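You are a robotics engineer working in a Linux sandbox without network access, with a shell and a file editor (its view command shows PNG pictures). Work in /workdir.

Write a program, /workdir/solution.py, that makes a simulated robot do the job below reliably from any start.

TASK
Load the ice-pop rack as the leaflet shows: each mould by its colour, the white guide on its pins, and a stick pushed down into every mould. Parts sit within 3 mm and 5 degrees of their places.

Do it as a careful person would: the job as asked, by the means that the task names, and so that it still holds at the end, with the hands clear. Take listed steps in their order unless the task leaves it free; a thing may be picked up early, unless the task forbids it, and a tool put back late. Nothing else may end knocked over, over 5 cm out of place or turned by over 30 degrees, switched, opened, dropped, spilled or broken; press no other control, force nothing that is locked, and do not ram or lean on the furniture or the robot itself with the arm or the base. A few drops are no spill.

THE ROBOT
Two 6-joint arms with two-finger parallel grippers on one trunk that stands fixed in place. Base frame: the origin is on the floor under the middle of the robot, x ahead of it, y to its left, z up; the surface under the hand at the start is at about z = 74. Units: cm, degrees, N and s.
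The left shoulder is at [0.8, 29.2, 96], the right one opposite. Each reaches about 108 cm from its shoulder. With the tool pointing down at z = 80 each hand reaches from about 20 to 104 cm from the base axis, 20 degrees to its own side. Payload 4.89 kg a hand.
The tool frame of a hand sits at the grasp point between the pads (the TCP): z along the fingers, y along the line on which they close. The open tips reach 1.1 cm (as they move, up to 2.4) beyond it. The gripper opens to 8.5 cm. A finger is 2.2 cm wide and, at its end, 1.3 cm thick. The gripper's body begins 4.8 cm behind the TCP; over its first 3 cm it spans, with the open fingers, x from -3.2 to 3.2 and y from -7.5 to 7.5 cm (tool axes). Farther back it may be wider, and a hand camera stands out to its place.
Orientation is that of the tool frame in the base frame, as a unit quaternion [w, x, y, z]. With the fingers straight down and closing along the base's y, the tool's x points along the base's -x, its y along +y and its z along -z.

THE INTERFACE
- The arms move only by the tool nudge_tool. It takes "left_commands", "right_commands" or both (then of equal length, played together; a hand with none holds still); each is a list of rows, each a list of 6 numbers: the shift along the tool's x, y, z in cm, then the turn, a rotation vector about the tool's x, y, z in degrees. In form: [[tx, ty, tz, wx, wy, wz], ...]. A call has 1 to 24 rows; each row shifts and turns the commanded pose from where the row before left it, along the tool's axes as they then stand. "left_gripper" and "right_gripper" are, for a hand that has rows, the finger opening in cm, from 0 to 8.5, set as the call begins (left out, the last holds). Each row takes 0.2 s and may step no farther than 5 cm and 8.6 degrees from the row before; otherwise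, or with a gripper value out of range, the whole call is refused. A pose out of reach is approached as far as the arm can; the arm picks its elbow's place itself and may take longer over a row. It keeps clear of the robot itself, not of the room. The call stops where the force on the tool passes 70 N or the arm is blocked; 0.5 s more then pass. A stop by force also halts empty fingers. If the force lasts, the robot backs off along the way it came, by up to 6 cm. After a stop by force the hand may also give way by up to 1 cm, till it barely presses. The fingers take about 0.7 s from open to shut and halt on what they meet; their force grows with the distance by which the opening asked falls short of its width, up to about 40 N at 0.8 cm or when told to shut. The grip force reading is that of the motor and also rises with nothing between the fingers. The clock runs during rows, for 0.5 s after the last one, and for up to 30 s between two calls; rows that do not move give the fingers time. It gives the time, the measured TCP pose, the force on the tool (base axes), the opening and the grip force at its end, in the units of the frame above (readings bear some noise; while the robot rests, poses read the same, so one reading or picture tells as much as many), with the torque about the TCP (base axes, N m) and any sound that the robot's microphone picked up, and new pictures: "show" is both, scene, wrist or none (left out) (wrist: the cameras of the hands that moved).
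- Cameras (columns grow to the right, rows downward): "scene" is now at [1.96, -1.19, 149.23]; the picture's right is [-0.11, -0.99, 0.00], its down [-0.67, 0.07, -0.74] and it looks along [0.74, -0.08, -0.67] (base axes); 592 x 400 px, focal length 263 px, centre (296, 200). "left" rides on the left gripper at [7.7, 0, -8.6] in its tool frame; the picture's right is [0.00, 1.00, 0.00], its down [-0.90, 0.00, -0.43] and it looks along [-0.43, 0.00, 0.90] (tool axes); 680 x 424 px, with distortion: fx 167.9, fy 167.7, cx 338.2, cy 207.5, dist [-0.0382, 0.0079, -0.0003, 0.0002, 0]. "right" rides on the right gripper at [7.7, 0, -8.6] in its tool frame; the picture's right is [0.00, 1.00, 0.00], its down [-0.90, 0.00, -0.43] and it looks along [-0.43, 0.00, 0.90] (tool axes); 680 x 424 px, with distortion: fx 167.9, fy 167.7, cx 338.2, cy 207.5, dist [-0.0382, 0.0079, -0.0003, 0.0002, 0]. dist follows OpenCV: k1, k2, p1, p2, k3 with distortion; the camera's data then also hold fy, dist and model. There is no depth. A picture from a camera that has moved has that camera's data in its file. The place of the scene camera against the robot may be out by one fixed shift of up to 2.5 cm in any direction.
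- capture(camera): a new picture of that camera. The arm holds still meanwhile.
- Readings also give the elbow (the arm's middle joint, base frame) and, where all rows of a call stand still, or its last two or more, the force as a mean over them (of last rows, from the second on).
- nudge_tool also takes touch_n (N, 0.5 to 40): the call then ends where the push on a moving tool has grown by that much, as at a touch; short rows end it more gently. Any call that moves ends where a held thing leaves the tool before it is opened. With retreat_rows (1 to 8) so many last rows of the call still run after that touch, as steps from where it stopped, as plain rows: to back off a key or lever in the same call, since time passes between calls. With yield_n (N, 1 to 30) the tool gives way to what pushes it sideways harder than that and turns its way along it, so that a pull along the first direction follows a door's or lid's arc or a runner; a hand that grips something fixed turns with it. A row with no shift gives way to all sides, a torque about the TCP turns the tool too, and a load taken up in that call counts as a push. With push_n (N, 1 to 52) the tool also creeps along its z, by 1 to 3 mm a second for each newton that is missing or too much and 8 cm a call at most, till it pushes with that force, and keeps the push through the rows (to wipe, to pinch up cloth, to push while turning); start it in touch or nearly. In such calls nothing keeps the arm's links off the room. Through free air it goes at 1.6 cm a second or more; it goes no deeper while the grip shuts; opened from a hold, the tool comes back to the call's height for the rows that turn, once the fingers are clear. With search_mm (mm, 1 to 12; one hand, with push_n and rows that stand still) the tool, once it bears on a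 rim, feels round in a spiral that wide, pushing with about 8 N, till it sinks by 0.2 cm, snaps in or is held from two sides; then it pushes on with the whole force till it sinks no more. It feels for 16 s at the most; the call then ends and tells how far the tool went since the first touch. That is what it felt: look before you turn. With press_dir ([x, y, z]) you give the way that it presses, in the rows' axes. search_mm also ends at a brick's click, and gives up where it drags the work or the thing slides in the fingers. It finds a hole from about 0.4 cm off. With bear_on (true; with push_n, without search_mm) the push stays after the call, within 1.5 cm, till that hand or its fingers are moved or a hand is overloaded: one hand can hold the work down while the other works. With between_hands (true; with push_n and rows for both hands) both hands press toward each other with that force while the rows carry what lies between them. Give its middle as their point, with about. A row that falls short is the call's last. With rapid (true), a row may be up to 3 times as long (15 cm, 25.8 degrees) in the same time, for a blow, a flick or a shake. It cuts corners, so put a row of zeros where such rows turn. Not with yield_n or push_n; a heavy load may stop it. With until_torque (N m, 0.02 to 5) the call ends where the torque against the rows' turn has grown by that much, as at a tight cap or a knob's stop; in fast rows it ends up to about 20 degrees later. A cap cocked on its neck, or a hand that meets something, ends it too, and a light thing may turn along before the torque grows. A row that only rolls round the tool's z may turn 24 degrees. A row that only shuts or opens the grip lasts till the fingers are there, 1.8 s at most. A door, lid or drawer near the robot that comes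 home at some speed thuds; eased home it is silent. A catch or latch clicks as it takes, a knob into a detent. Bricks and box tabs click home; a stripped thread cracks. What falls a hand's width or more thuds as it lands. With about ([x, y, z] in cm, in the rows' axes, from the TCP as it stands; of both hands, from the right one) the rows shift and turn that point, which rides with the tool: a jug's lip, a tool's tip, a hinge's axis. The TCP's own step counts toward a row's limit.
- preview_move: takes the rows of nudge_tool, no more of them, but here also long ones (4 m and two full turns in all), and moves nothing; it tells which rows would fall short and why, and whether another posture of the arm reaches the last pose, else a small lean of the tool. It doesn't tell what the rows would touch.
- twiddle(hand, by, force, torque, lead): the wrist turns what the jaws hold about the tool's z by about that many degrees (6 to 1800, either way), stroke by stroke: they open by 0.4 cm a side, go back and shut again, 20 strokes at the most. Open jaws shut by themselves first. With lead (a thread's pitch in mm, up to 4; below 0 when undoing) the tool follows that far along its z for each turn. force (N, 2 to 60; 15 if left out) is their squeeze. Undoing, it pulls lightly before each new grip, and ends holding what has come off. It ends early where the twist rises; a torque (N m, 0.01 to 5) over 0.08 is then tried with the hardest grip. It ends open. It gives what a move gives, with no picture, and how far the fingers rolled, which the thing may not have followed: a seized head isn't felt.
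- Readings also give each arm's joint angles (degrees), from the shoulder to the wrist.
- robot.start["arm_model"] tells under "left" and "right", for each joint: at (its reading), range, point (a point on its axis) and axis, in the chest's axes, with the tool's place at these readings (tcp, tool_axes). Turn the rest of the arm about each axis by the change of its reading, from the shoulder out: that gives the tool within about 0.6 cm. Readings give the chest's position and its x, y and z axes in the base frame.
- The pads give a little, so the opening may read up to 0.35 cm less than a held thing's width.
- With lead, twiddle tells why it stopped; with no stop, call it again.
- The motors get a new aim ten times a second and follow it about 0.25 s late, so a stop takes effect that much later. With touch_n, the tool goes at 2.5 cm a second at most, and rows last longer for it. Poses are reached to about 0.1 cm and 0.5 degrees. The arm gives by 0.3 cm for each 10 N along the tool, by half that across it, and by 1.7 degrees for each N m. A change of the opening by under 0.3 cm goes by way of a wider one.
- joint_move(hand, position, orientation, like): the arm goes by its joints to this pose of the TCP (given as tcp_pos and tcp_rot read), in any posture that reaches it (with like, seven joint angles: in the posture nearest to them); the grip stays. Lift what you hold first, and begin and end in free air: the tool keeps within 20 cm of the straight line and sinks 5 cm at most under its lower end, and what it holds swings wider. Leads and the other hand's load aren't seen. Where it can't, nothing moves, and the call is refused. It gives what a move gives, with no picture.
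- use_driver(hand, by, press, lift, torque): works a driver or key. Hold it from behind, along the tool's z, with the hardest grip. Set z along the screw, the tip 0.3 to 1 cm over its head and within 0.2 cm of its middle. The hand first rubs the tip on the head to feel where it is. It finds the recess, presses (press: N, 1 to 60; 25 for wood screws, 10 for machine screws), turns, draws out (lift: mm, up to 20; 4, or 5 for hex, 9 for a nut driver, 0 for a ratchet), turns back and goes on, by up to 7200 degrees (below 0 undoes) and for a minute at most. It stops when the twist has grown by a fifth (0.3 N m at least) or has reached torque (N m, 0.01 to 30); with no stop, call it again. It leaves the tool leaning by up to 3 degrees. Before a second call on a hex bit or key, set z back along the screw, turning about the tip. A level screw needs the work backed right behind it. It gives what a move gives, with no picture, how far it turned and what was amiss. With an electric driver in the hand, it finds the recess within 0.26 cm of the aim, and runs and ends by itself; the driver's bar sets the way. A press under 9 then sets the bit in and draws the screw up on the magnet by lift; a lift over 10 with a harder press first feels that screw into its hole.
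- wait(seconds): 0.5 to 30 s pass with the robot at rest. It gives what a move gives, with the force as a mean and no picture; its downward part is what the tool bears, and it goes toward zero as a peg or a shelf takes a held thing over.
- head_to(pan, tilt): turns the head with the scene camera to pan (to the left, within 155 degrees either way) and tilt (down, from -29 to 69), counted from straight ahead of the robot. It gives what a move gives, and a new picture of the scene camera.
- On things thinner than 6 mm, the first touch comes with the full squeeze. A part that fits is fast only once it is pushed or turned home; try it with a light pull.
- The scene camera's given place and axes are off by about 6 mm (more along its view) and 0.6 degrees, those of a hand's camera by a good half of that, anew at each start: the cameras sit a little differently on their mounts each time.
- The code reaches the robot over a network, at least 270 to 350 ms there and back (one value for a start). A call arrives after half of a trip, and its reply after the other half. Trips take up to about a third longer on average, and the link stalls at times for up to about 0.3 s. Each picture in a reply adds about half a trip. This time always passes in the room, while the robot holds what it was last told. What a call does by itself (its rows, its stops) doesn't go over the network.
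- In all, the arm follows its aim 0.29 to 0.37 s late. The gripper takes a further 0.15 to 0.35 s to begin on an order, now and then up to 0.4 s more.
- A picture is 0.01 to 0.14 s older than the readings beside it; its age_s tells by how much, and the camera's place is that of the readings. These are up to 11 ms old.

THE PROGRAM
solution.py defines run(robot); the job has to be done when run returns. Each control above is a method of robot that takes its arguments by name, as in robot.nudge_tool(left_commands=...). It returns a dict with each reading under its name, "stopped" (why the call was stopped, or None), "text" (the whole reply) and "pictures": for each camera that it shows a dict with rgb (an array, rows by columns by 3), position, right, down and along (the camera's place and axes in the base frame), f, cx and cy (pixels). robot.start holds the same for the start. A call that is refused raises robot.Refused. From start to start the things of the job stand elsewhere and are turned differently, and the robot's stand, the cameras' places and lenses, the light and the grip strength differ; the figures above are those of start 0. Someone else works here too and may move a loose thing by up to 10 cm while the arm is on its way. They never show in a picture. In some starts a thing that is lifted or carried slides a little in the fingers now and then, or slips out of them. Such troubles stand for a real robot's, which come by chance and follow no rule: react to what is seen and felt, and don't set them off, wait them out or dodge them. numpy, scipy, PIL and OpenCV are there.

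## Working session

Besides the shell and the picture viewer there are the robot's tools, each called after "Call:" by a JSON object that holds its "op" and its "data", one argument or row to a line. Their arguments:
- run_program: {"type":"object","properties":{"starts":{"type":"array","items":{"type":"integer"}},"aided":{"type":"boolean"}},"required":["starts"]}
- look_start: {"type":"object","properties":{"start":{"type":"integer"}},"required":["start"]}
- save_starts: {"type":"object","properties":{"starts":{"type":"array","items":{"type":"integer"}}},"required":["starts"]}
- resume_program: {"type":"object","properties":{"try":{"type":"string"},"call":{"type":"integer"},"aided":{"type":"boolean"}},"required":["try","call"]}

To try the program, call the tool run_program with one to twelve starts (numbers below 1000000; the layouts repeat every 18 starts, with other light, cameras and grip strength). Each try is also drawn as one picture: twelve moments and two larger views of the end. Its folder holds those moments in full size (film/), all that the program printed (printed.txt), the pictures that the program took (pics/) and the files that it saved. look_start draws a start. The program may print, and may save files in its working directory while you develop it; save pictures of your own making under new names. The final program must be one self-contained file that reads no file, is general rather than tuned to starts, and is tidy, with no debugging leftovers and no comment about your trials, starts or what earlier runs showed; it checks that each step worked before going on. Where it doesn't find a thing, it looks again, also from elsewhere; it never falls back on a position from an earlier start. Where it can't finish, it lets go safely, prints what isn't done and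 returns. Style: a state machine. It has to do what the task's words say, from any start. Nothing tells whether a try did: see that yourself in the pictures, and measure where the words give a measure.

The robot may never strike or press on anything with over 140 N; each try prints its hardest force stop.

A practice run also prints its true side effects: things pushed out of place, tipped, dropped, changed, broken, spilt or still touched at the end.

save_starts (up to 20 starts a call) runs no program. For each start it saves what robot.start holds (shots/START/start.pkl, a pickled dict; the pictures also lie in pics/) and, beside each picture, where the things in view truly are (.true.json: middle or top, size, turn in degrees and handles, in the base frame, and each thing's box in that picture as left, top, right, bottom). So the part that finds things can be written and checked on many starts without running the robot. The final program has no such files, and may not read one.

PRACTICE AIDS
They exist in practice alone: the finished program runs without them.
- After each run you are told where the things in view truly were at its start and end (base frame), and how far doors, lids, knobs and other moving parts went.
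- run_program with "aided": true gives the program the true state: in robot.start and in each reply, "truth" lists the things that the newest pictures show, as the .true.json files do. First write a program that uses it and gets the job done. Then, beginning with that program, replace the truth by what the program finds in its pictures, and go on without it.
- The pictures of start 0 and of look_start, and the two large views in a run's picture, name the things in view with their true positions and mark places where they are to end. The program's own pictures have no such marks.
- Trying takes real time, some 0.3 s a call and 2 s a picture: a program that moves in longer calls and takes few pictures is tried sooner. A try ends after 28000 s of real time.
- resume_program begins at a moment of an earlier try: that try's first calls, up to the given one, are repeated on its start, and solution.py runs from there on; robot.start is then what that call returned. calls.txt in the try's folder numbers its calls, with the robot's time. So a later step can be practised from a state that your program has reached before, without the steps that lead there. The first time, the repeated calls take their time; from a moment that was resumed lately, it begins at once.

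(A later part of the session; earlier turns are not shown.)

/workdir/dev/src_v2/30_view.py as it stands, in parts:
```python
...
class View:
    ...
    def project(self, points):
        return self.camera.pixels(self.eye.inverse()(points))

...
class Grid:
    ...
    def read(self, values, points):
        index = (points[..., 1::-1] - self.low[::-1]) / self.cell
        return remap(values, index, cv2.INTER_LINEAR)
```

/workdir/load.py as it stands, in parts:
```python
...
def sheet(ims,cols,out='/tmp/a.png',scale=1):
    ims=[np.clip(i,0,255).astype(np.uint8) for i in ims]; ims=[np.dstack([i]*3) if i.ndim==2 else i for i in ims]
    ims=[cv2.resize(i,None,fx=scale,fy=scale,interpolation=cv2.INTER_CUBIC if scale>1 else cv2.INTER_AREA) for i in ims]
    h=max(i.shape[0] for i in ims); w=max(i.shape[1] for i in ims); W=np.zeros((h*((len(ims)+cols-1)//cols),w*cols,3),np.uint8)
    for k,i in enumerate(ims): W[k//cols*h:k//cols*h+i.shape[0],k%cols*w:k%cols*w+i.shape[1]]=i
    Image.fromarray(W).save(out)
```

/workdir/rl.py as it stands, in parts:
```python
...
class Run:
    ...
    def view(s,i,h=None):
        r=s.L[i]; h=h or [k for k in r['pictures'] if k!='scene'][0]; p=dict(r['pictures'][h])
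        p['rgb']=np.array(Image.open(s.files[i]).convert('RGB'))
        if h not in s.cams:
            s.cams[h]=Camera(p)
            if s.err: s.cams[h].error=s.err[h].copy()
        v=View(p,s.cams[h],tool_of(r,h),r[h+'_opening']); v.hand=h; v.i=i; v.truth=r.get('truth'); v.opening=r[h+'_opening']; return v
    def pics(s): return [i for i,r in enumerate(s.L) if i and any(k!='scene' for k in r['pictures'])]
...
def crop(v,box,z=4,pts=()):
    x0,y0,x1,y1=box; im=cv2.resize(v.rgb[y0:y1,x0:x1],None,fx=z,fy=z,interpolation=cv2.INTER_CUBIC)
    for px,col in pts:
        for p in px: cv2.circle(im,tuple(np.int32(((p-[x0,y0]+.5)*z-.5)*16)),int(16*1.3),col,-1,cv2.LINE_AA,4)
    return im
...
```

```bash
cd /workdir
grep -n "STOP" runs/019_start70/trace.txt | cut -c1-170 | head -8; grep -n -B4 "STOP stopped" runs/019_start70/trace.txt | head -24 | cut -c1-170; grep DROPPED runs/019_*/trace.txt | sed 's/runs.019_start//; s/.trace.txt//; s/DROPPED//' | awk '{$2="";print}' | cut -c1-90 | tr '\n' ';' | sed 's/  */ /g' | head -c 7000
```

```text
12:[25 110]   STOP None ['heard: thud'] [79.51 -3.77 96.94] F [ 0.7 -0.2 -0.6] 2.87
232:[528 1275]   STOP stopped in row 9 (left hand): the force on the tool passed i [] [74.48 30.01 90.25] F [-1.1  0.   5.1] 5.26
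234:[531 1285]   STOP stopped in row 4 (left hand): the force on the tool passed i [] [74.62 29.96 90.28] F [-1.8 -1.   4.9] 5.26
240:[540 1305]   STOP stopped in row 7 (left hand): the force on the tool passed i [] [74.03 30.03 90.28] F [-0.5  0.2  0. ] 5.26
242:[543 1315]   STOP stopped in row 4 (left hand): the force on the tool passed i [] [74.25 30.   90.26] F [-2.3 -0.4  5.8] 5.26
248:[552 1336]   STOP stopped in row 9 (left hand): the force on the tool passed i [] [74.34 29.99 90.26] F [-2.7  0.   5.3] 5.26
250:[555 1346]   STOP stopped in row 4 (left hand): the force on the tool passed i [] [74.44 29.97 90.24] F [-0.5  0.1  1.6] 5.26
256:[562 1364]   STOP stopped in row 9 (left hand): the force on the tool passed i [] [74.28 29.97 90.26] F [-1.2 -0.4  6.4] 5.26
228-[522 1254]   track pineapple mould True 0.64/73 d[-0.02  0.06 -0.   -0.   -0.   -0.08] err [-0.08  0.05  0.  ] lean 0.0/0 dyaw 0.4
229-[525 1262] GRASP -> CARRY cpu 0.1 
230-[526 1267]   track_held pineapple mould True 0.24/83 d[-0.08 -0.12  0.04  3.21 -0.02  0.04] 0.71/83 d[-0.01  0.12 -0.01 -1.16 -0.48 -0.34] err [ 0.01 -0.14  0.05] lea
231-[526 1267] CARRY -> INSERT cpu 4.2 
232:[528 1275]   STOP stopped in row 9 (left hand): the force on the tool passed i [] [74.48 30.01 90.25] F [-1.1  0.   5.1] 5.26
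233-[530 1279]   track_held pineapple mould False 0.01/86 d[ 0.   -0.22  0.19  0.21  0.01  0.01] 0.09/85 d[ 0.03 -0.22  0.17 -0.44 -0.16  0.21] err [ 0.03 -0.1  -3.62] le
234:[531 1285]   STOP stopped in row 4 (left hand): the force on the tool passed i [] [74.62 29.96 90.28] F [-1.8 -1.   4.9] 5.26
--
236-[536 1294]   PRINT The pineapple mould stopped 5.8 cm above its place.
237-[537 1296] INSERT -> CARRY cpu 4.5 
238-[538 1298]   track_held pineapple mould False 0.02/85 d[ 0.   -0.16  0.18  1.02  0.02  0.01] 0.25/97 d[ 0.07  0.04 -0.05  0.88 -0.26  0.25] err [ 0.02 -0.22 -3.69] le
239-[538 1298] CARRY -> INSERT cpu 4.4 
240:[540 1305]   STOP stopped in row 7 (left hand): the force on the tool passed i [] [74.03 30.03 90.28] F [-0.5  0.2  0. ] 5.26
241-[542 1309]   track_held pineapple mould False 0.01/85 d[ 0.   -0.13  0.11  0.12  0.01  0.01] 0.11/85 d[ 0.05 -0.    0.16  0.86 -0.2   0.24] err [ 0.07 -0.19 -3.7 ] le
242:[543 1315]   STOP stopped in row 4 (left hand): the force on the tool passed i [] [74.25 30.   90.26] F [-2.3 -0.4  5.8] 5.26
--
244-[548 1324]   PRINT The pineapple mould stopped 5.8 cm above its place.
245-[549 1326] INSERT -> CARRY cpu 4.5 
246-[550 1327]   track_held pineapple mould False 0.01/85 d[ 0.   -0.07  0.08  0.69  0.01  0.01] 0.24/100 d[-0.05 -0.07 -0.05  0.56 -0.14  0.26] err [ 0.06 -0.22 -3.69] l
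247-[550 1327] CARRY -> INSERT cpu 4.3 
248:[552 1336]   STOP stopped in row 9 (left hand): the force on the tool passed i [] [74.34 29.99 90.26] F [-2.7  0.   5.3] 5.26
249-[554 1339]   track_held pineapple mould False 0.01/86 d[ 0.   -0.22  0.19  0.21  0.01  0.01] 0.10/85 d[ 0.03  0.02 -0.01 -2.24 -0.18  0.21] err [ 0.02 -0.24 -3.72] le
250:[555 1346]   STOP stopped in row 4 (left hand): the force on the tool passed i [] [74.44 29.97 90.24] F [-0.5  0.1  1.6] 5.26
--
66:[39 mamey mould [ 70.73 -17.82 87.25] ([70.8, -17.8, 79.5], 7);66:[208 hibiscus mould [ 70.88 -28.9 87.32] ([70.9, -28.8, 79.5], 0);66:[504 pineapple mould [ 71.56 -11.23 87.24] ([71.5, -7.6, 78.3], 89);66:[535 stick [ 59.41 -58.79 90.71] [];66:[566 stick [ 60.04 -55.23 74.7 ] ([60.0, -55.1, 80.4], 2);66:[584 stick [ 65.68 -52.57 90.61] ([62.3, -44.1, 74.1], 90);66:[597 stick [ 60.76 -51.74 74.7 ] ([60.7, -51.6, 80.4], 1);66:[637 stick [ 64.22 -25.93 90.8 ] ([63.5, -19.8, 84.9], 90);67:[37 mamey mould [69.56 -6.88 87.38] ([71.4, -9.5, 81.1], 89);67:[477 mamey mould [85.98 9.95 87.47] ([70.4, -10.4, 81.1], 89);67:[500 lime mould [ 69.98 -18.61 87.66] ([70.0, -18.6, 79.4], 0);67:[878 lime mould [86. 4. 74.] ([83.3, 4.1, 78.3], 60);67:[918 hibiscus mould [ 70.4 -18.37 87.52] ([69.6, -24.4, 83.2], 60);67:[1016 hibiscus mould [ 69.42 -24.76 80.97] ([71.1, -23.2, 84.5], 34);68:[53 lime mould [78.32 17.82 87.49] ([78.6, 15.1, 75.1], 89);68:[94 mamey mould [95.47 6.47 87.38] ([95.4, 0.1, 78.3], 89);68:[117 hibiscus mould [88.11 -9.35 87.3 ] ([88.6, -11.9, 84.7], 0);68:[128 pineapple mould [78.11 11.71 74. ] ([77.0, 10.3, 78.7], 0);68:[248 stick [ 88.68 -40.55 90.69] ([85.2, -34.7, 77.1], 114);68:[281 stick [ 83.28 -23.49 90.77] ([50.8, -36.2, 0.1], 90);68:[322 stick [ 86.46 -14.7 90.68] ([89.5, -20.4, 80.4], 1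);68:[427 stick [ 90.52 -19.36 90.51] ([85.6, -25.9, 85.0], 91);69:[29 mamey mould [62.8 19.18 87.28] ([-28.5, 28.5, 1.1], 89);69:[87 lime mould [ 69.99 -10.96 87.06] ([69.9, -10.6, 79.5], 3);69:[178 pineapple mould [ 69.64 -20.43 87.26] ([64.5, -31.1, 75.1], 89);69:[219 stick [ 69.78 -25.57 90.93] ([70.8, -14.6, 84.9], 90);69:[256 stick [ 69.92 -32.65 90.87] ([66.5, -27.4, 74.9], 95);69:[294 stick [ 69.74 -41.82 90.92] ([70.4, -29.8, 79.5], 78);69:[334 stick [ 71.42 -35.69 90.88] [];70:[37 mamey mould [79.56 -3.72 87.32] ([79.5, -3.8, 79.4], 0);70:[415 mamey mould [72. 30. 74.] ([72.8, 29.9, 78.7], 0);70:[455 lime mould [73.05 -9.53 87.28] ([72.9, -9.4, 79.5], 5);70:[516 hibiscus mould [79.77 3.34 87.32] ([71.6, -5.1, 81.1], 89);70:[652 pineapple mould [74.36 30.02 79.81] ([74.4, 30.6, 88.2], 0);70:[689 stick [ 83.69 -31.12 90.66] ([75.5, -30.6, 74.5], 93);70:[725 stick [ 84.84 -29.66 90.8 ] ([84.5, -23.4, 80.1], 90);70:[761 stick [ 79.79 -36.72 90.84] ([79.7, -29.7, 81.7], 53);70:[793 stick [ 85.02 -40.19 90.79] [];71:[34 mamey mould [79.58 10.79 87.21] ([81.0, 5.4, 79.7], 72);71:[89 lime mould [70.28 22.19 87.31] ([66.3, 24.5, 75.1], 89);71:[121 hibiscus mould [68.63 6.22 73.94] ([68.7, 6.2, 78.7], 0);71:[196 stick [ 74.35 -18.55 90.79] ([75.1, -12.6, 84.9], 90);71:[233 stick [ 79.53 -26.3 90.49] ([76.0, -17.2, 85.1], 89);71:[277 stick [ 76.14 -11.18 90.75] ([78.8, -5.2, 84.9], 90);71:[318 stick [ 83.56 -41.52 90.64] ([80.3, -15.6, 80.4], 0);72:[39 mamey mould [ 80.02 -12.94 87.28] ([79.9, -12.9, 79.4], 0);72:[199 mamey mould [ 79.93 -12.93 74.7 ] ([91.9, -13.0, 77.0], 88);72:[227 lime mould [ 73.34 -18.76 74.7 ] ([73.2, -18.9, 79.4], 0);72:[267 hibiscus mould [73.58 -2.1 87.3 ] ([73.8, -2.0, 79.2], 0);72:[305 pineapple mould [73.86 20.03 87.41] ([78.1, 12.2, 78.3], 89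);74:[57 mamey mould [75.92 -4.95 87.48] ([73.3, -14.7, 81.1], 89);74:[381 lime mould [73.63 24.08 87.24] ([74.0, 26.7, 75.1], 89);74:[419 hibiscus mould [ 79.55 -21.6 87.27] ([79.8, -19.2, 83.3], 37);74:[445 hibiscus mould [89.59 -7.8 74.01] ([79.6, -21.6, 79.7], 19);74:[510 stick [ 83.26 -39.59 90.72] ([79.4, -36.2, 78.3], 90);74:[546 stick [ 82.99 -36.07 90.98] ([77.4, -33.8, 74.1], 90);74:[659 stick [ 79.51 -20.82 90.47] ([77.2, -26.7, 85.1], 90);74:[760 stick [ 83.51 -39.56 90.82] ([73.5, -42.0, 74.1], 90);74:[938 stick [ 83.27 -38.95 77.97] ([82.8, -35.1, 82.4], 43);74:[1116 stick [ 84.18 -46.24 77.96] [];76:[70 lime mould [95.94 9.42 87.28] ([99.3, 11.6, 75.1], 89);76:[86 mamey mould [72.04 -0.59 87.75] ([15.6, 13.3, 5.7], 89);76:[159 pineapple mould [96.79 18.34 87.33] ([103.7, 20.4, 75.1], 89);76:[198 stick [ 73.51 -19.62 90.9 ] ([73.9, -13.5, 84.9], 90);76:[236 stick [ 76.55 -26.48 90.79] ([65.0, -37.7, 74.1], 90);76:[273 stick [ 78.01 -22.34 90.89] ([76.6, -17.8, 85.3], 90);76:[311 stick [ 80.62 -39.75 90.55] ([72.4, -35.8, 74.1], 90);79:[35 lime mould [71.31 5.33 87.36] ([71.0, 0.5, 81.1], 89);79:[271 mamey mould [68.15 -4.71 80.11] ([68.3, -4.4, 79.6], 15);79:[293 mamey mould [68.31 -4.32 87.26] ([68.6, -10.2, 81.1], 89);79:[669 lime mould [80. 8. 74.] ([80.9, 8.2, 78.7], 0);79:[900 hibiscus mould [65.07 -5.35 90.86] ([64.6, 6.4, 85.1], 89);79:[910 hibiscus mould [63.31 5.63 74.44] ([63.3, 5.5, 79.2], 0);79:[922 pineapple mould [63.47 10.8 74.49] ([63.4, 10.7, 79.2], 0);79:[984 stick [ 71.38 -33.62 90.93] ([71.5, -30.7, 83.6], 20);79:[1019 stick [ 64.94 -20.21 90.72] ([76.4, -27.6, 0.1], 90);79:[1034 stick [ 71.77 -29.89 74.7 ] ([71.8, -29.8, 80.4], 2);79:[1071 stick [61.74 -8.19 90.85] ([23.9, 13.2, 0.1], 90);79:[1120 stick [64.9 -7.58 90.94] ([68.2, -15.4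, 80.4], 1);82:[35 lime mould [ 84.69 -22.88 87.29] ([84.8, -24.9, 79.6], 8);82:[440 lime mould [ 88.96 -21.19 87.77] ([101.9, -19.2, 75.7], 89);82:[495 hibiscus mould [89.18 3.24 87.15] ([89.1, 3.1, 79.2], 0);82:[568 stick [ 79.84 -35.92 90.8 ] ([79.8, -29.3, 84.9], 90);82:[607 stick [ 85.4 -42.93 90.66] ([77.2, -43.1, 74.1], 90);82:[643 stick [ 93.18 -48.97 90.66] ([95.3, -39.6, 74.1], 90);82:[738 stick [ 83.17 -27.44 90.27] ([105.4, -31.7, 74.1], 90);83:[83 mamey mould [70.71 -6.91 87.28] ([79.2, -13.1, 76.1], 88);83:[124 pineapple mould [78. -5.08 87.32] ([71.6, -7.6, 76.2], 88);83:[178 pineapple mould [ 80.86 -37.14 87.45] ([80.7, -37.2, 79.4], 0);83:[214 stick [ 83.08 -42.1 90.69] ([78.8, -34.0, 84.9], 90);83:[251 stick [ 83. -41.45 90.82] ([82.6, -34.2, 85.1], 92);83:[284 stick [ 74.2 -22.31 90.72] [];83:[321 stick [ 85.25 -33.92 90.91] ([90.3, -22.1, 74.1], 90);
```

```bash
cd /workdir
cat > drops.py <<'E'
exec(open('/workdir/rl.py').read())
RUNS=[f'019_start{s}' for s in (66,67,68,69,70,71,72,74,76,79,82,83)]
def drops(R,kind=None):
    """(index, kind, flavour, last, round-1 picture indices, round-2 indices, truth)"""
    P=R.pics()
    return [(i,k,f,p,[j for j in P if a<j<=b],[j for j in P if b<j<=i],T) for i,r in enumerate(R.L) if 'dropped' in r for k,f,p,a,b,T in [r['dropped']] if kind in (None,k)]
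def box_at(v,c,w=70,h=45):
    p=np.clip(v.project(np.array([c],float))[0].round().astype(int),[w,h],[680-w,424-h]); return (p[0]-w,p[1]-h,p[0]+w,p[1]+h)
E
python3 - <<'E'
exec(open('/workdir/drops.py').read())
ims=[]
for run,i in (('66',584),('74',760),('76',311),('82',643),('83',321),('70',689)):
    R=Run('019_start'+run); d=[d for d in drops(R) if d[0]==i][0]
    for j in d[4][:4]:
        v=R.view(j); ims.append(crop(v,box_at(v,d[6]['centre'],52,36),3))
    ims+=[ims[-1]*0]*(4-len(d[4]))
sheet(ims,4)
E
```

```text
(no output)
```

View /tmp/a.png

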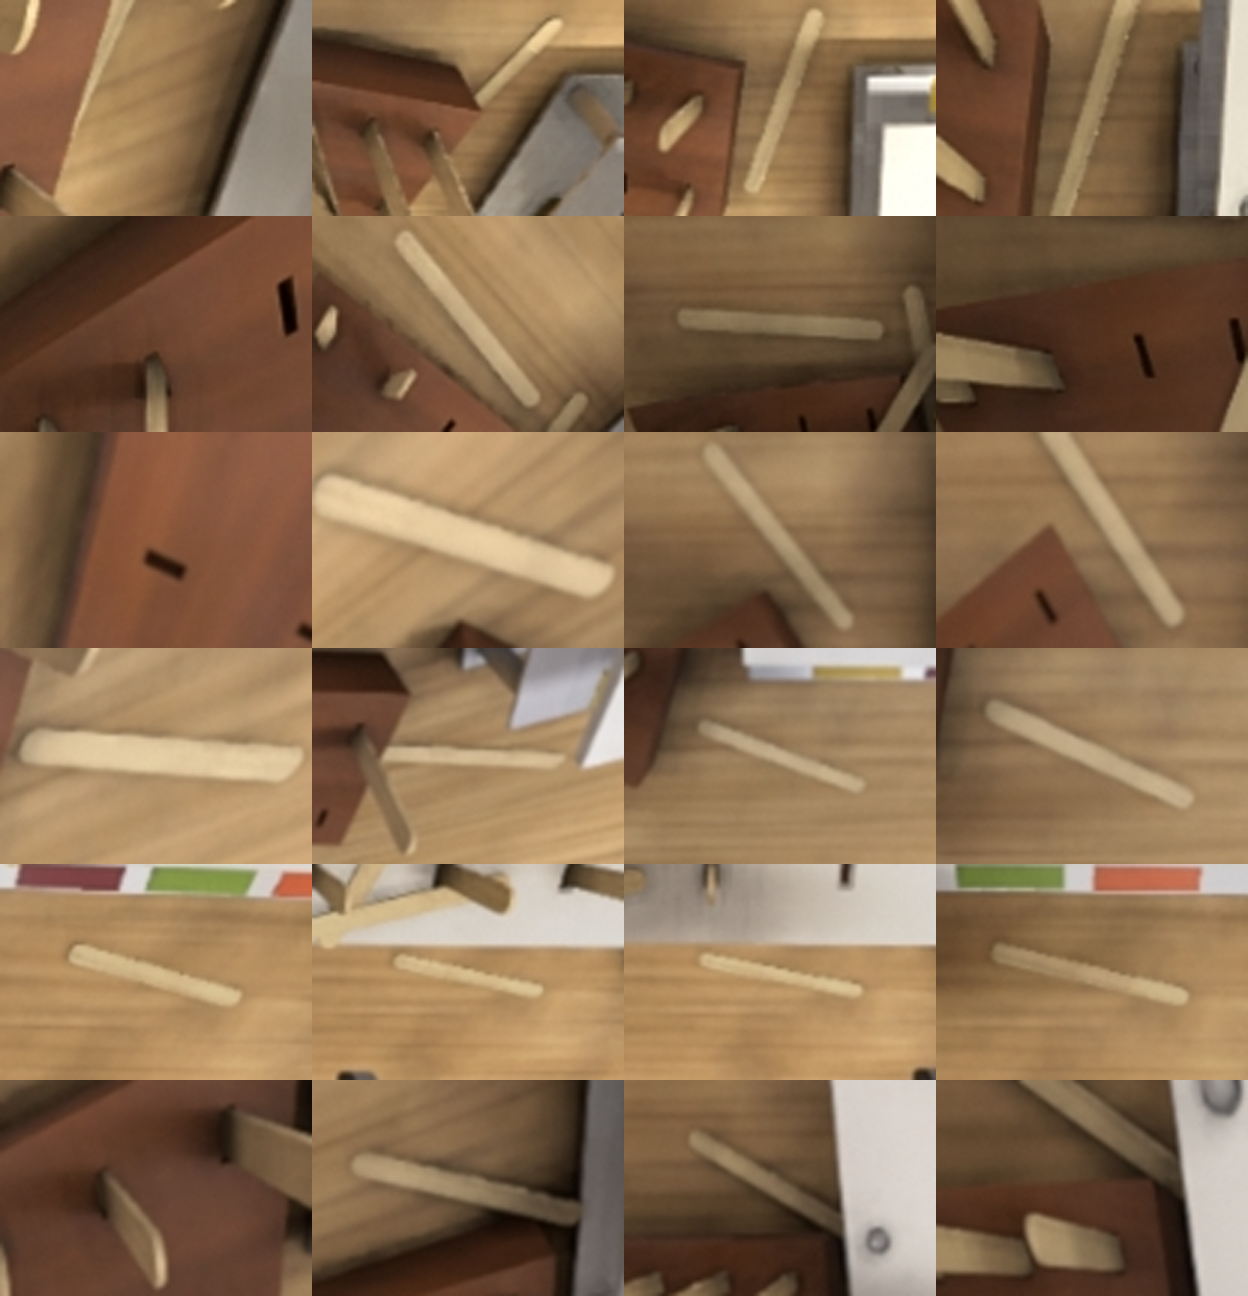

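```bash
cd /workdir && ls && wc -l src/* && cat build.sh && cat src/10_geometry.py src/20_arm.py
```

```text
build.sh
dev
dev.py
drops.py
ev.py
explore1.py
jumps.py
lay.py
load.py
lt.py
pics
rl.py
runs
sh.py
shots
slides.py
solution.py
src
start0
sub.py
t1.py
t10.py
t11.py
t12.py
t13.py
t14.py
t15.py
t16.py
t17.py
t18.py
t19.py
t2.py
t20.py
t21.py
t22.py
t23.py
t24.py
t25.py
t26.py
t27.py
t3.py
t30.py
t31.py
t32.py
t33.py
t34.py
t35.py
t4.py
t5.py
t6.py
t7.py
t8.py
t9.py
tplan.py
tplan2.py
up.py
xlib.py
  194 src/10_geometry.py
   94 src/20_arm.py
   91 src/30_view.py
  287 src/32_edges.py
   43 src/34_table.py
   26 src/35_sticks.py
  197 src/36_world.py
  329 src/40_plan.py
   87 src/50_rig.py
   57 src/52_body.py
  311 src/60_job.py
 1716 total
#!/bin/bash
# build.sh [dev files...]: solution.py = src/*.py (+ dev files)
cd /workdir; cat src/*.py "$@" > solution.py; python3 -c "import ast;ast.parse(open('solution.py').read())" && wc -l solution.py
"""Load the ice-pop rack: moulds by colour, the guide on its pins, a stick in every mould.

Lengths are in cm and angles in degrees. A thing's own frame stands in the middle of its
foot, with z up and x along its longer side.
"""
import collections
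import functools
import itertools
import math
from dataclasses import dataclass, field, replace
from enum import Enum

import cv2
import numpy as np
from scipy import fft, ndimage
from scipy.spatial.transform import Rotation

# ---------------------------------------------------------------------------- the parts

TABLE_Z = 74.0
SIZE = {
    "rack": (27.0, 16.0, 6.0),
    "mould": (5.2, 2.4, 9.5),
    "guide": (26.8, 13.2, 0.6),
    "stick": (1.0, 0.2, 11.4),
    "holder": (14.4, 9.0, 4.0),
    "tray": (20.4, 15.8, 3.2),
}
HANDLE = (4.0, 1.2, 2.8)
COLUMNS, ROWS = (-8.25, -2.75, 2.75, 8.25), (-3.4, 3.4)
PLACES = tuple(itertools.product(COLUMNS, ROWS))
PIN_X, PIN_TOP, LABEL_Y = 12.2, 11.8, 7.1
MOULD_SEAT, GUIDE_SEAT, STICK_SEAT = 0.7, 10.2, 4.0
TRAY_FLOOR = 0.5
HOLDER_PLACES, HOLDER_FLOOR = tuple(itertools.product((-5.4, -1.8, 1.8, 5.4), (-2.5, 2.5))), 0.7
FLAVOURS_BY_HUE = ("hibiscus", "mamey", "pineapple", "lime")
LEAFLET_STEPS = (("lime", "mamey"), ("pineapple", "hibiscus"))
STANDING = 45.0           # a thing that leans farther lies

UP = np.array([0.0, 0.0, 1.0])
HANDS = ("left", "right")


# ----------------------------------------------------------------------------- geometry

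def unit(v):
    return v / np.maximum(np.linalg.norm(v, axis=-1, keepdims=True), 1e-9)


def wrap(angle, period=360.0):
    return (angle + period / 2) % period - period / 2


def turn(rotvec):
    return cv2.Rodrigues(np.radians(np.asarray(rotvec, float)))[0]


def turn_z(angle):
    return turn([0, 0, angle])


def rotvec_of(matrix):
    return Rotation.from_matrix(matrix).as_rotvec(degrees=True)


class Pose:
    """A rigid placement: position p and axes R."""

    def __init__(self, p=(0, 0, 0), R=None):
        self.p = np.array(p, float)
        self.R = np.eye(3) if R is None else R

    def __matmul__(self, other):
        return Pose(self.p + self.R @ other.p, self.R @ other.R)

    def __call__(self, points):
        return np.asarray(points, float) @ self.R.T + self.p

    def inverse(self):
        return Pose(-self.R.T @ self.p, self.R.T)

    def shifted(self, by):
        return Pose(self.p + by, self.R)

    def raised(self, by):
        return self.shifted(by * UP)

    def varied(self, x, pivot=(0, 0, 0)):
        """Shifted by x[:3] and turned by x[3:] about pivot, all in the pose's own axes."""
        R = turn(x[3:6])
        return self @ Pose(x[:3] + pivot - R @ pivot, R)

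    @property
    def yaw(self):
        return math.degrees(math.atan2(-self.R[0, 1], self.R[1, 1]))

    @property
    def lean(self):
        return math.degrees(math.acos(min(1.0, max(-1.0, self.R[2, 2]))))


def upright(x, y, z, yaw):
    return Pose((x, y, z), turn_z(yaw))


def both_ways(pose):
    return [pose, pose @ upright(0, 0, 0, 180)]


def tool_axes(yaw, tilt):
    """Fingers down, then swung by tilt toward the heading yaw; the camera trails behind."""
    return turn_z(yaw) @ turn([0, -tilt, 0]) @ np.diag([-1.0, 1.0, -1.0])


@dataclass
class Box:
    pose: Pose
    half: np.ndarray

    def lattice(self, count):
        return self.pose(np.array(list(itertools.product(np.linspace(-1, 1, count), repeat=3))) * self.half)

    def balls(self, smallest=0.5):
        """Rows of x, y, z and radius: balls that fill the box."""
        radius = self.half.min()
        spans = [np.linspace(radius - h, h - radius, 1 + math.ceil(1.6 * (h - radius) / max(radius, smallest)))
                 for h in self.half]
        centres = self.pose(list(itertools.product(*spans)))
        return np.c_[centres, np.full(len(centres), radius)]


def block(pose, size, at=(0, 0, 0)):
    """A box of that size whose foot stands at a point of the pose's frame."""
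    half = np.array(size) / 2
    return Box(pose @ Pose(at + half * UP), half)


class Boxes:
    """Many boxes, for tests against many points at once."""

    def __init__(self, boxes):
        self.axes = np.array([b.pose.R for b in boxes]).reshape(-1, 3, 3)
        self.centres = np.array([b.pose.p for b in boxes]).reshape(-1, 1, 3)
        self.halves = np.array([b.half for b in boxes]).reshape(-1, 1, 3)

    def distance(self, points):
        over = np.abs((points - self.centres) @ self.axes) - self.halves
        outside = np.sqrt((np.maximum(over, 0) ** 2).sum(2))
        return (outside + np.minimum(over.max(2), 0)).min(0, initial=np.inf)

    def hide(self, eye, points):
        """Which points are hidden from the eye by one of the boxes."""
        start = (eye - self.centres) @ self.axes
        way = (points - eye) @ self.axes
        way = np.where(np.abs(way) < 1e-9, 1e-9, way)
        a, b = (-self.halves - start) / way, (self.halves - start) / way
        enter, leave = np.minimum(a, b).max(2), np.maximum(a, b).min(2)
        return ((enter < leave) & (enter < 1 - 0.35 / np.linalg.norm(way, axis=2)) & (leave > 0)).any(0)


@dataclass(eq=False)
class Thing:
    """A part: local is its pose in its carrier, or in the room; None while that isn't known."""
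    kind: str
    local: Pose = None
    carrier: "Thing" = None
    flavour: str = ""

    @property
    def name(self):
        return f"{self.flavour} {self.kind}".strip()

    @property
    def pose(self):
        return self.carrier.pose @ self.local if self.carrier and self.root.local else self.root.local

    @property
    def root(self):
        return self.carrier.root if self.carrier else self

    def put(self, pose, carrier=None):
        self.local, self.carrier = carrier.pose.inverse() @ pose if carrier else pose, carrier

    def boxes(self, pose=None):
        pose = pose or self.pose
        boxes = [block(pose, SIZE[self.kind])]
        if self.kind == "guide":
            boxes.append(block(pose, HANDLE, (0, 0, SIZE["guide"][2])))
        if self.kind == "rack":
            for x in (-PIN_X, PIN_X):
                boxes.append(block(pose, (1.4, 1.4, GUIDE_SEAT), (x, 0, 0)))
                boxes.append(block(pose, (0.7, 0.7, PIN_TOP), (x, 0, 0)))
        return boxes


# ------------------------------------------------------------------------ hands and arms

CAMERA_AT = np.array([7.7, 0.0, -8.6])
FULL_OPENING = 8.5


def finger_reach(opening):
    """How far the tips stand beyond the tool's origin; they swing on links 5.7 cm long."""
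    return min(2.4, math.sqrt(5.7 ** 2 - (opening / 2 - 0.5) ** 2) - 3.2)


def hand_boxes(opening, palm=4.8):
    """The gripper's fingers, links and body in the tool frame."""
    inner, tip = opening / 2, finger_reach(opening)
    knuckle_y, knuckle_z = min(2.95 + 1.22 * inner, 7.0), -0.1 - 0.49 * inner

    def bar(a, b, width, thickness):
        a, b = np.r_[0, a], np.r_[0, b]
        along = unit(b - a)
        axes = np.array([[1, 0, 0], np.cross(along, [1, 0, 0]), along]).T
        return Box(Pose((a + b) / 2, axes), np.array([width, thickness, np.linalg.norm(b - a)]) / 2)

    boxes = [bar((0, -palm), (0, -14), 6.4, 7.5)]
    for s in (-1, 1):
        boxes += [
            bar((s * (inner + 0.67), tip), (s * (inner + 0.67), tip - 4.0), 2.2, 1.34),
            bar((s * (inner + 0.4), tip - 4.5), (s * knuckle_y, knuckle_z - 2.0), 2.2, 1.5),
            bar((s * knuckle_y, knuckle_z), (s * knuckle_y, knuckle_z - 3.3), 1.8, 1.7),
            bar((s * (inner + 0.75), tip - 3.9), (s * 1.3, -7.7), 3.9, 1.3),
            bar((s * (4.6 + 0.5 * inner), tip - 4.4), (s * (5.7 + 0.2 * inner), -8.5), 2.8, 1.8),
        ]
    return boxes


def hand_balls(opening, cache={}):
    key = round(opening, 1)
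    if key not in cache:
        tip = finger_reach(key)
        corners = [(x, s * (key / 2 + y), tip, 0) for x in (-1.1, 1.1) for y in (0, 1.3) for s in (-1, 1)]
        camera = [(8.1, 0, -9.6, 2.8), (5.5, 0, -12.0, 2.5)]
        collar = [(*turn_z(angle)[:2, 0] * 4.3, z, 1.2) for angle in range(0, 360, 20) for z in (-9.2, -11.2, -13.2)]
        cache[key] = np.vstack([b.balls() for b in hand_boxes(key)] + [corners, camera, collar])
    return cache[key]


class Arm:
    """Closed-form kinematics of one arm, with the elbow up and the wrist outward."""

    def __init__(self, hand, start):
        model = start["arm_model"][hand]
        point, axis = np.array(model["point"]), unit(np.array(model["axis"], float))
        wrist = point[5] + axis[5] * ((point[6] - point[5]) @ axis[5])
        self.mirror = np.array([1.0, -1.0 if hand == "left" else 1.0, 1.0])
        self.base = point[0] + np.array(start["chest position"])
        self.upper = np.linalg.norm(np.cross(point[3] - point[1], axis[1]))
        self.fore = np.linalg.norm(np.cross(point[4] - point[3], axis[1]))
        self.offset = abs((wrist - point[0]) @ axis[1])
        self.knuckle = abs((wrist - point[4]) @ axis[5])
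        self.tool = abs((np.array(model["tcp"]) - wrist) @ axis[6])
        self.ranges = np.array(model["range"])[[0, 1, 3, 4, 5, 6]]

    def solve(self, pose, least_bend=13.0):
        """The joint angles and balls that cover the links, or None where out of reach."""
        x, z = pose.R[:, 0] * self.mirror, pose.R[:, 2] * self.mirror
        wrist = (pose.p - self.base) * self.mirror - self.tool * z
        radius = math.hypot(wrist[0], wrist[1])
        if radius < self.offset + 5:
            return None
        swing = math.atan2(wrist[1], wrist[0]) - math.asin(self.offset / radius)
        c, s = math.cos(swing), math.sin(swing)
        out, side = np.array([c, s, 0]), np.array([-s, c, 0])
        forward, rise = -z[2], z @ out
        link = (forward * out + rise * UP) / max(math.hypot(forward, rise), 1e-6)
        end = wrist - self.knuckle * link - self.offset * side
        r, h = end @ out, end[2]
        cosine = (r * r + h * h - self.upper ** 2 - self.fore ** 2) / (2 * self.upper * self.fore)
        if not -1 < cosine < math.cos(math.radians(least_bend)):
            return None
        bend = math.acos(cosine)
        lift = math.atan2(r, h) - math.atan2(self.fore * math.sin(bend), self.upper + self.fore * cosine)
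        pitch = lift + bend + math.atan2(rise, forward)
        roll = math.atan2(-np.linalg.det([link, x, z]), -link @ x)
        angles = np.degrees([swing, lift, bend, pitch, math.acos(np.clip(z @ side, -1, 1)), roll])
        if (angles < self.ranges[:, 0] + 3).any() or (angles > self.ranges[:, 1] - 3).any():
            return None
        elbow = self.upper * (math.sin(lift) * out + math.cos(lift) * UP)
        joint = end + self.offset * side
        centres = np.array([wrist + 8 * z, wrist + 4 * z, wrist, wrist - 2 * z, wrist - 5 * link,
                            joint, joint - 2 * link, end + 9 * side, end - 1.3 * side, end + 4.5 * side, end]
                           + [end + (elbow - end) * k / 8 for k in range(1, 9)])
        radii = np.r_[np.full(9, 4.4), 5.3, 5.3, np.linspace(4.4, 6.3, 8)]
        return angles, np.c_[centres * self.mirror + self.base, radii]
```

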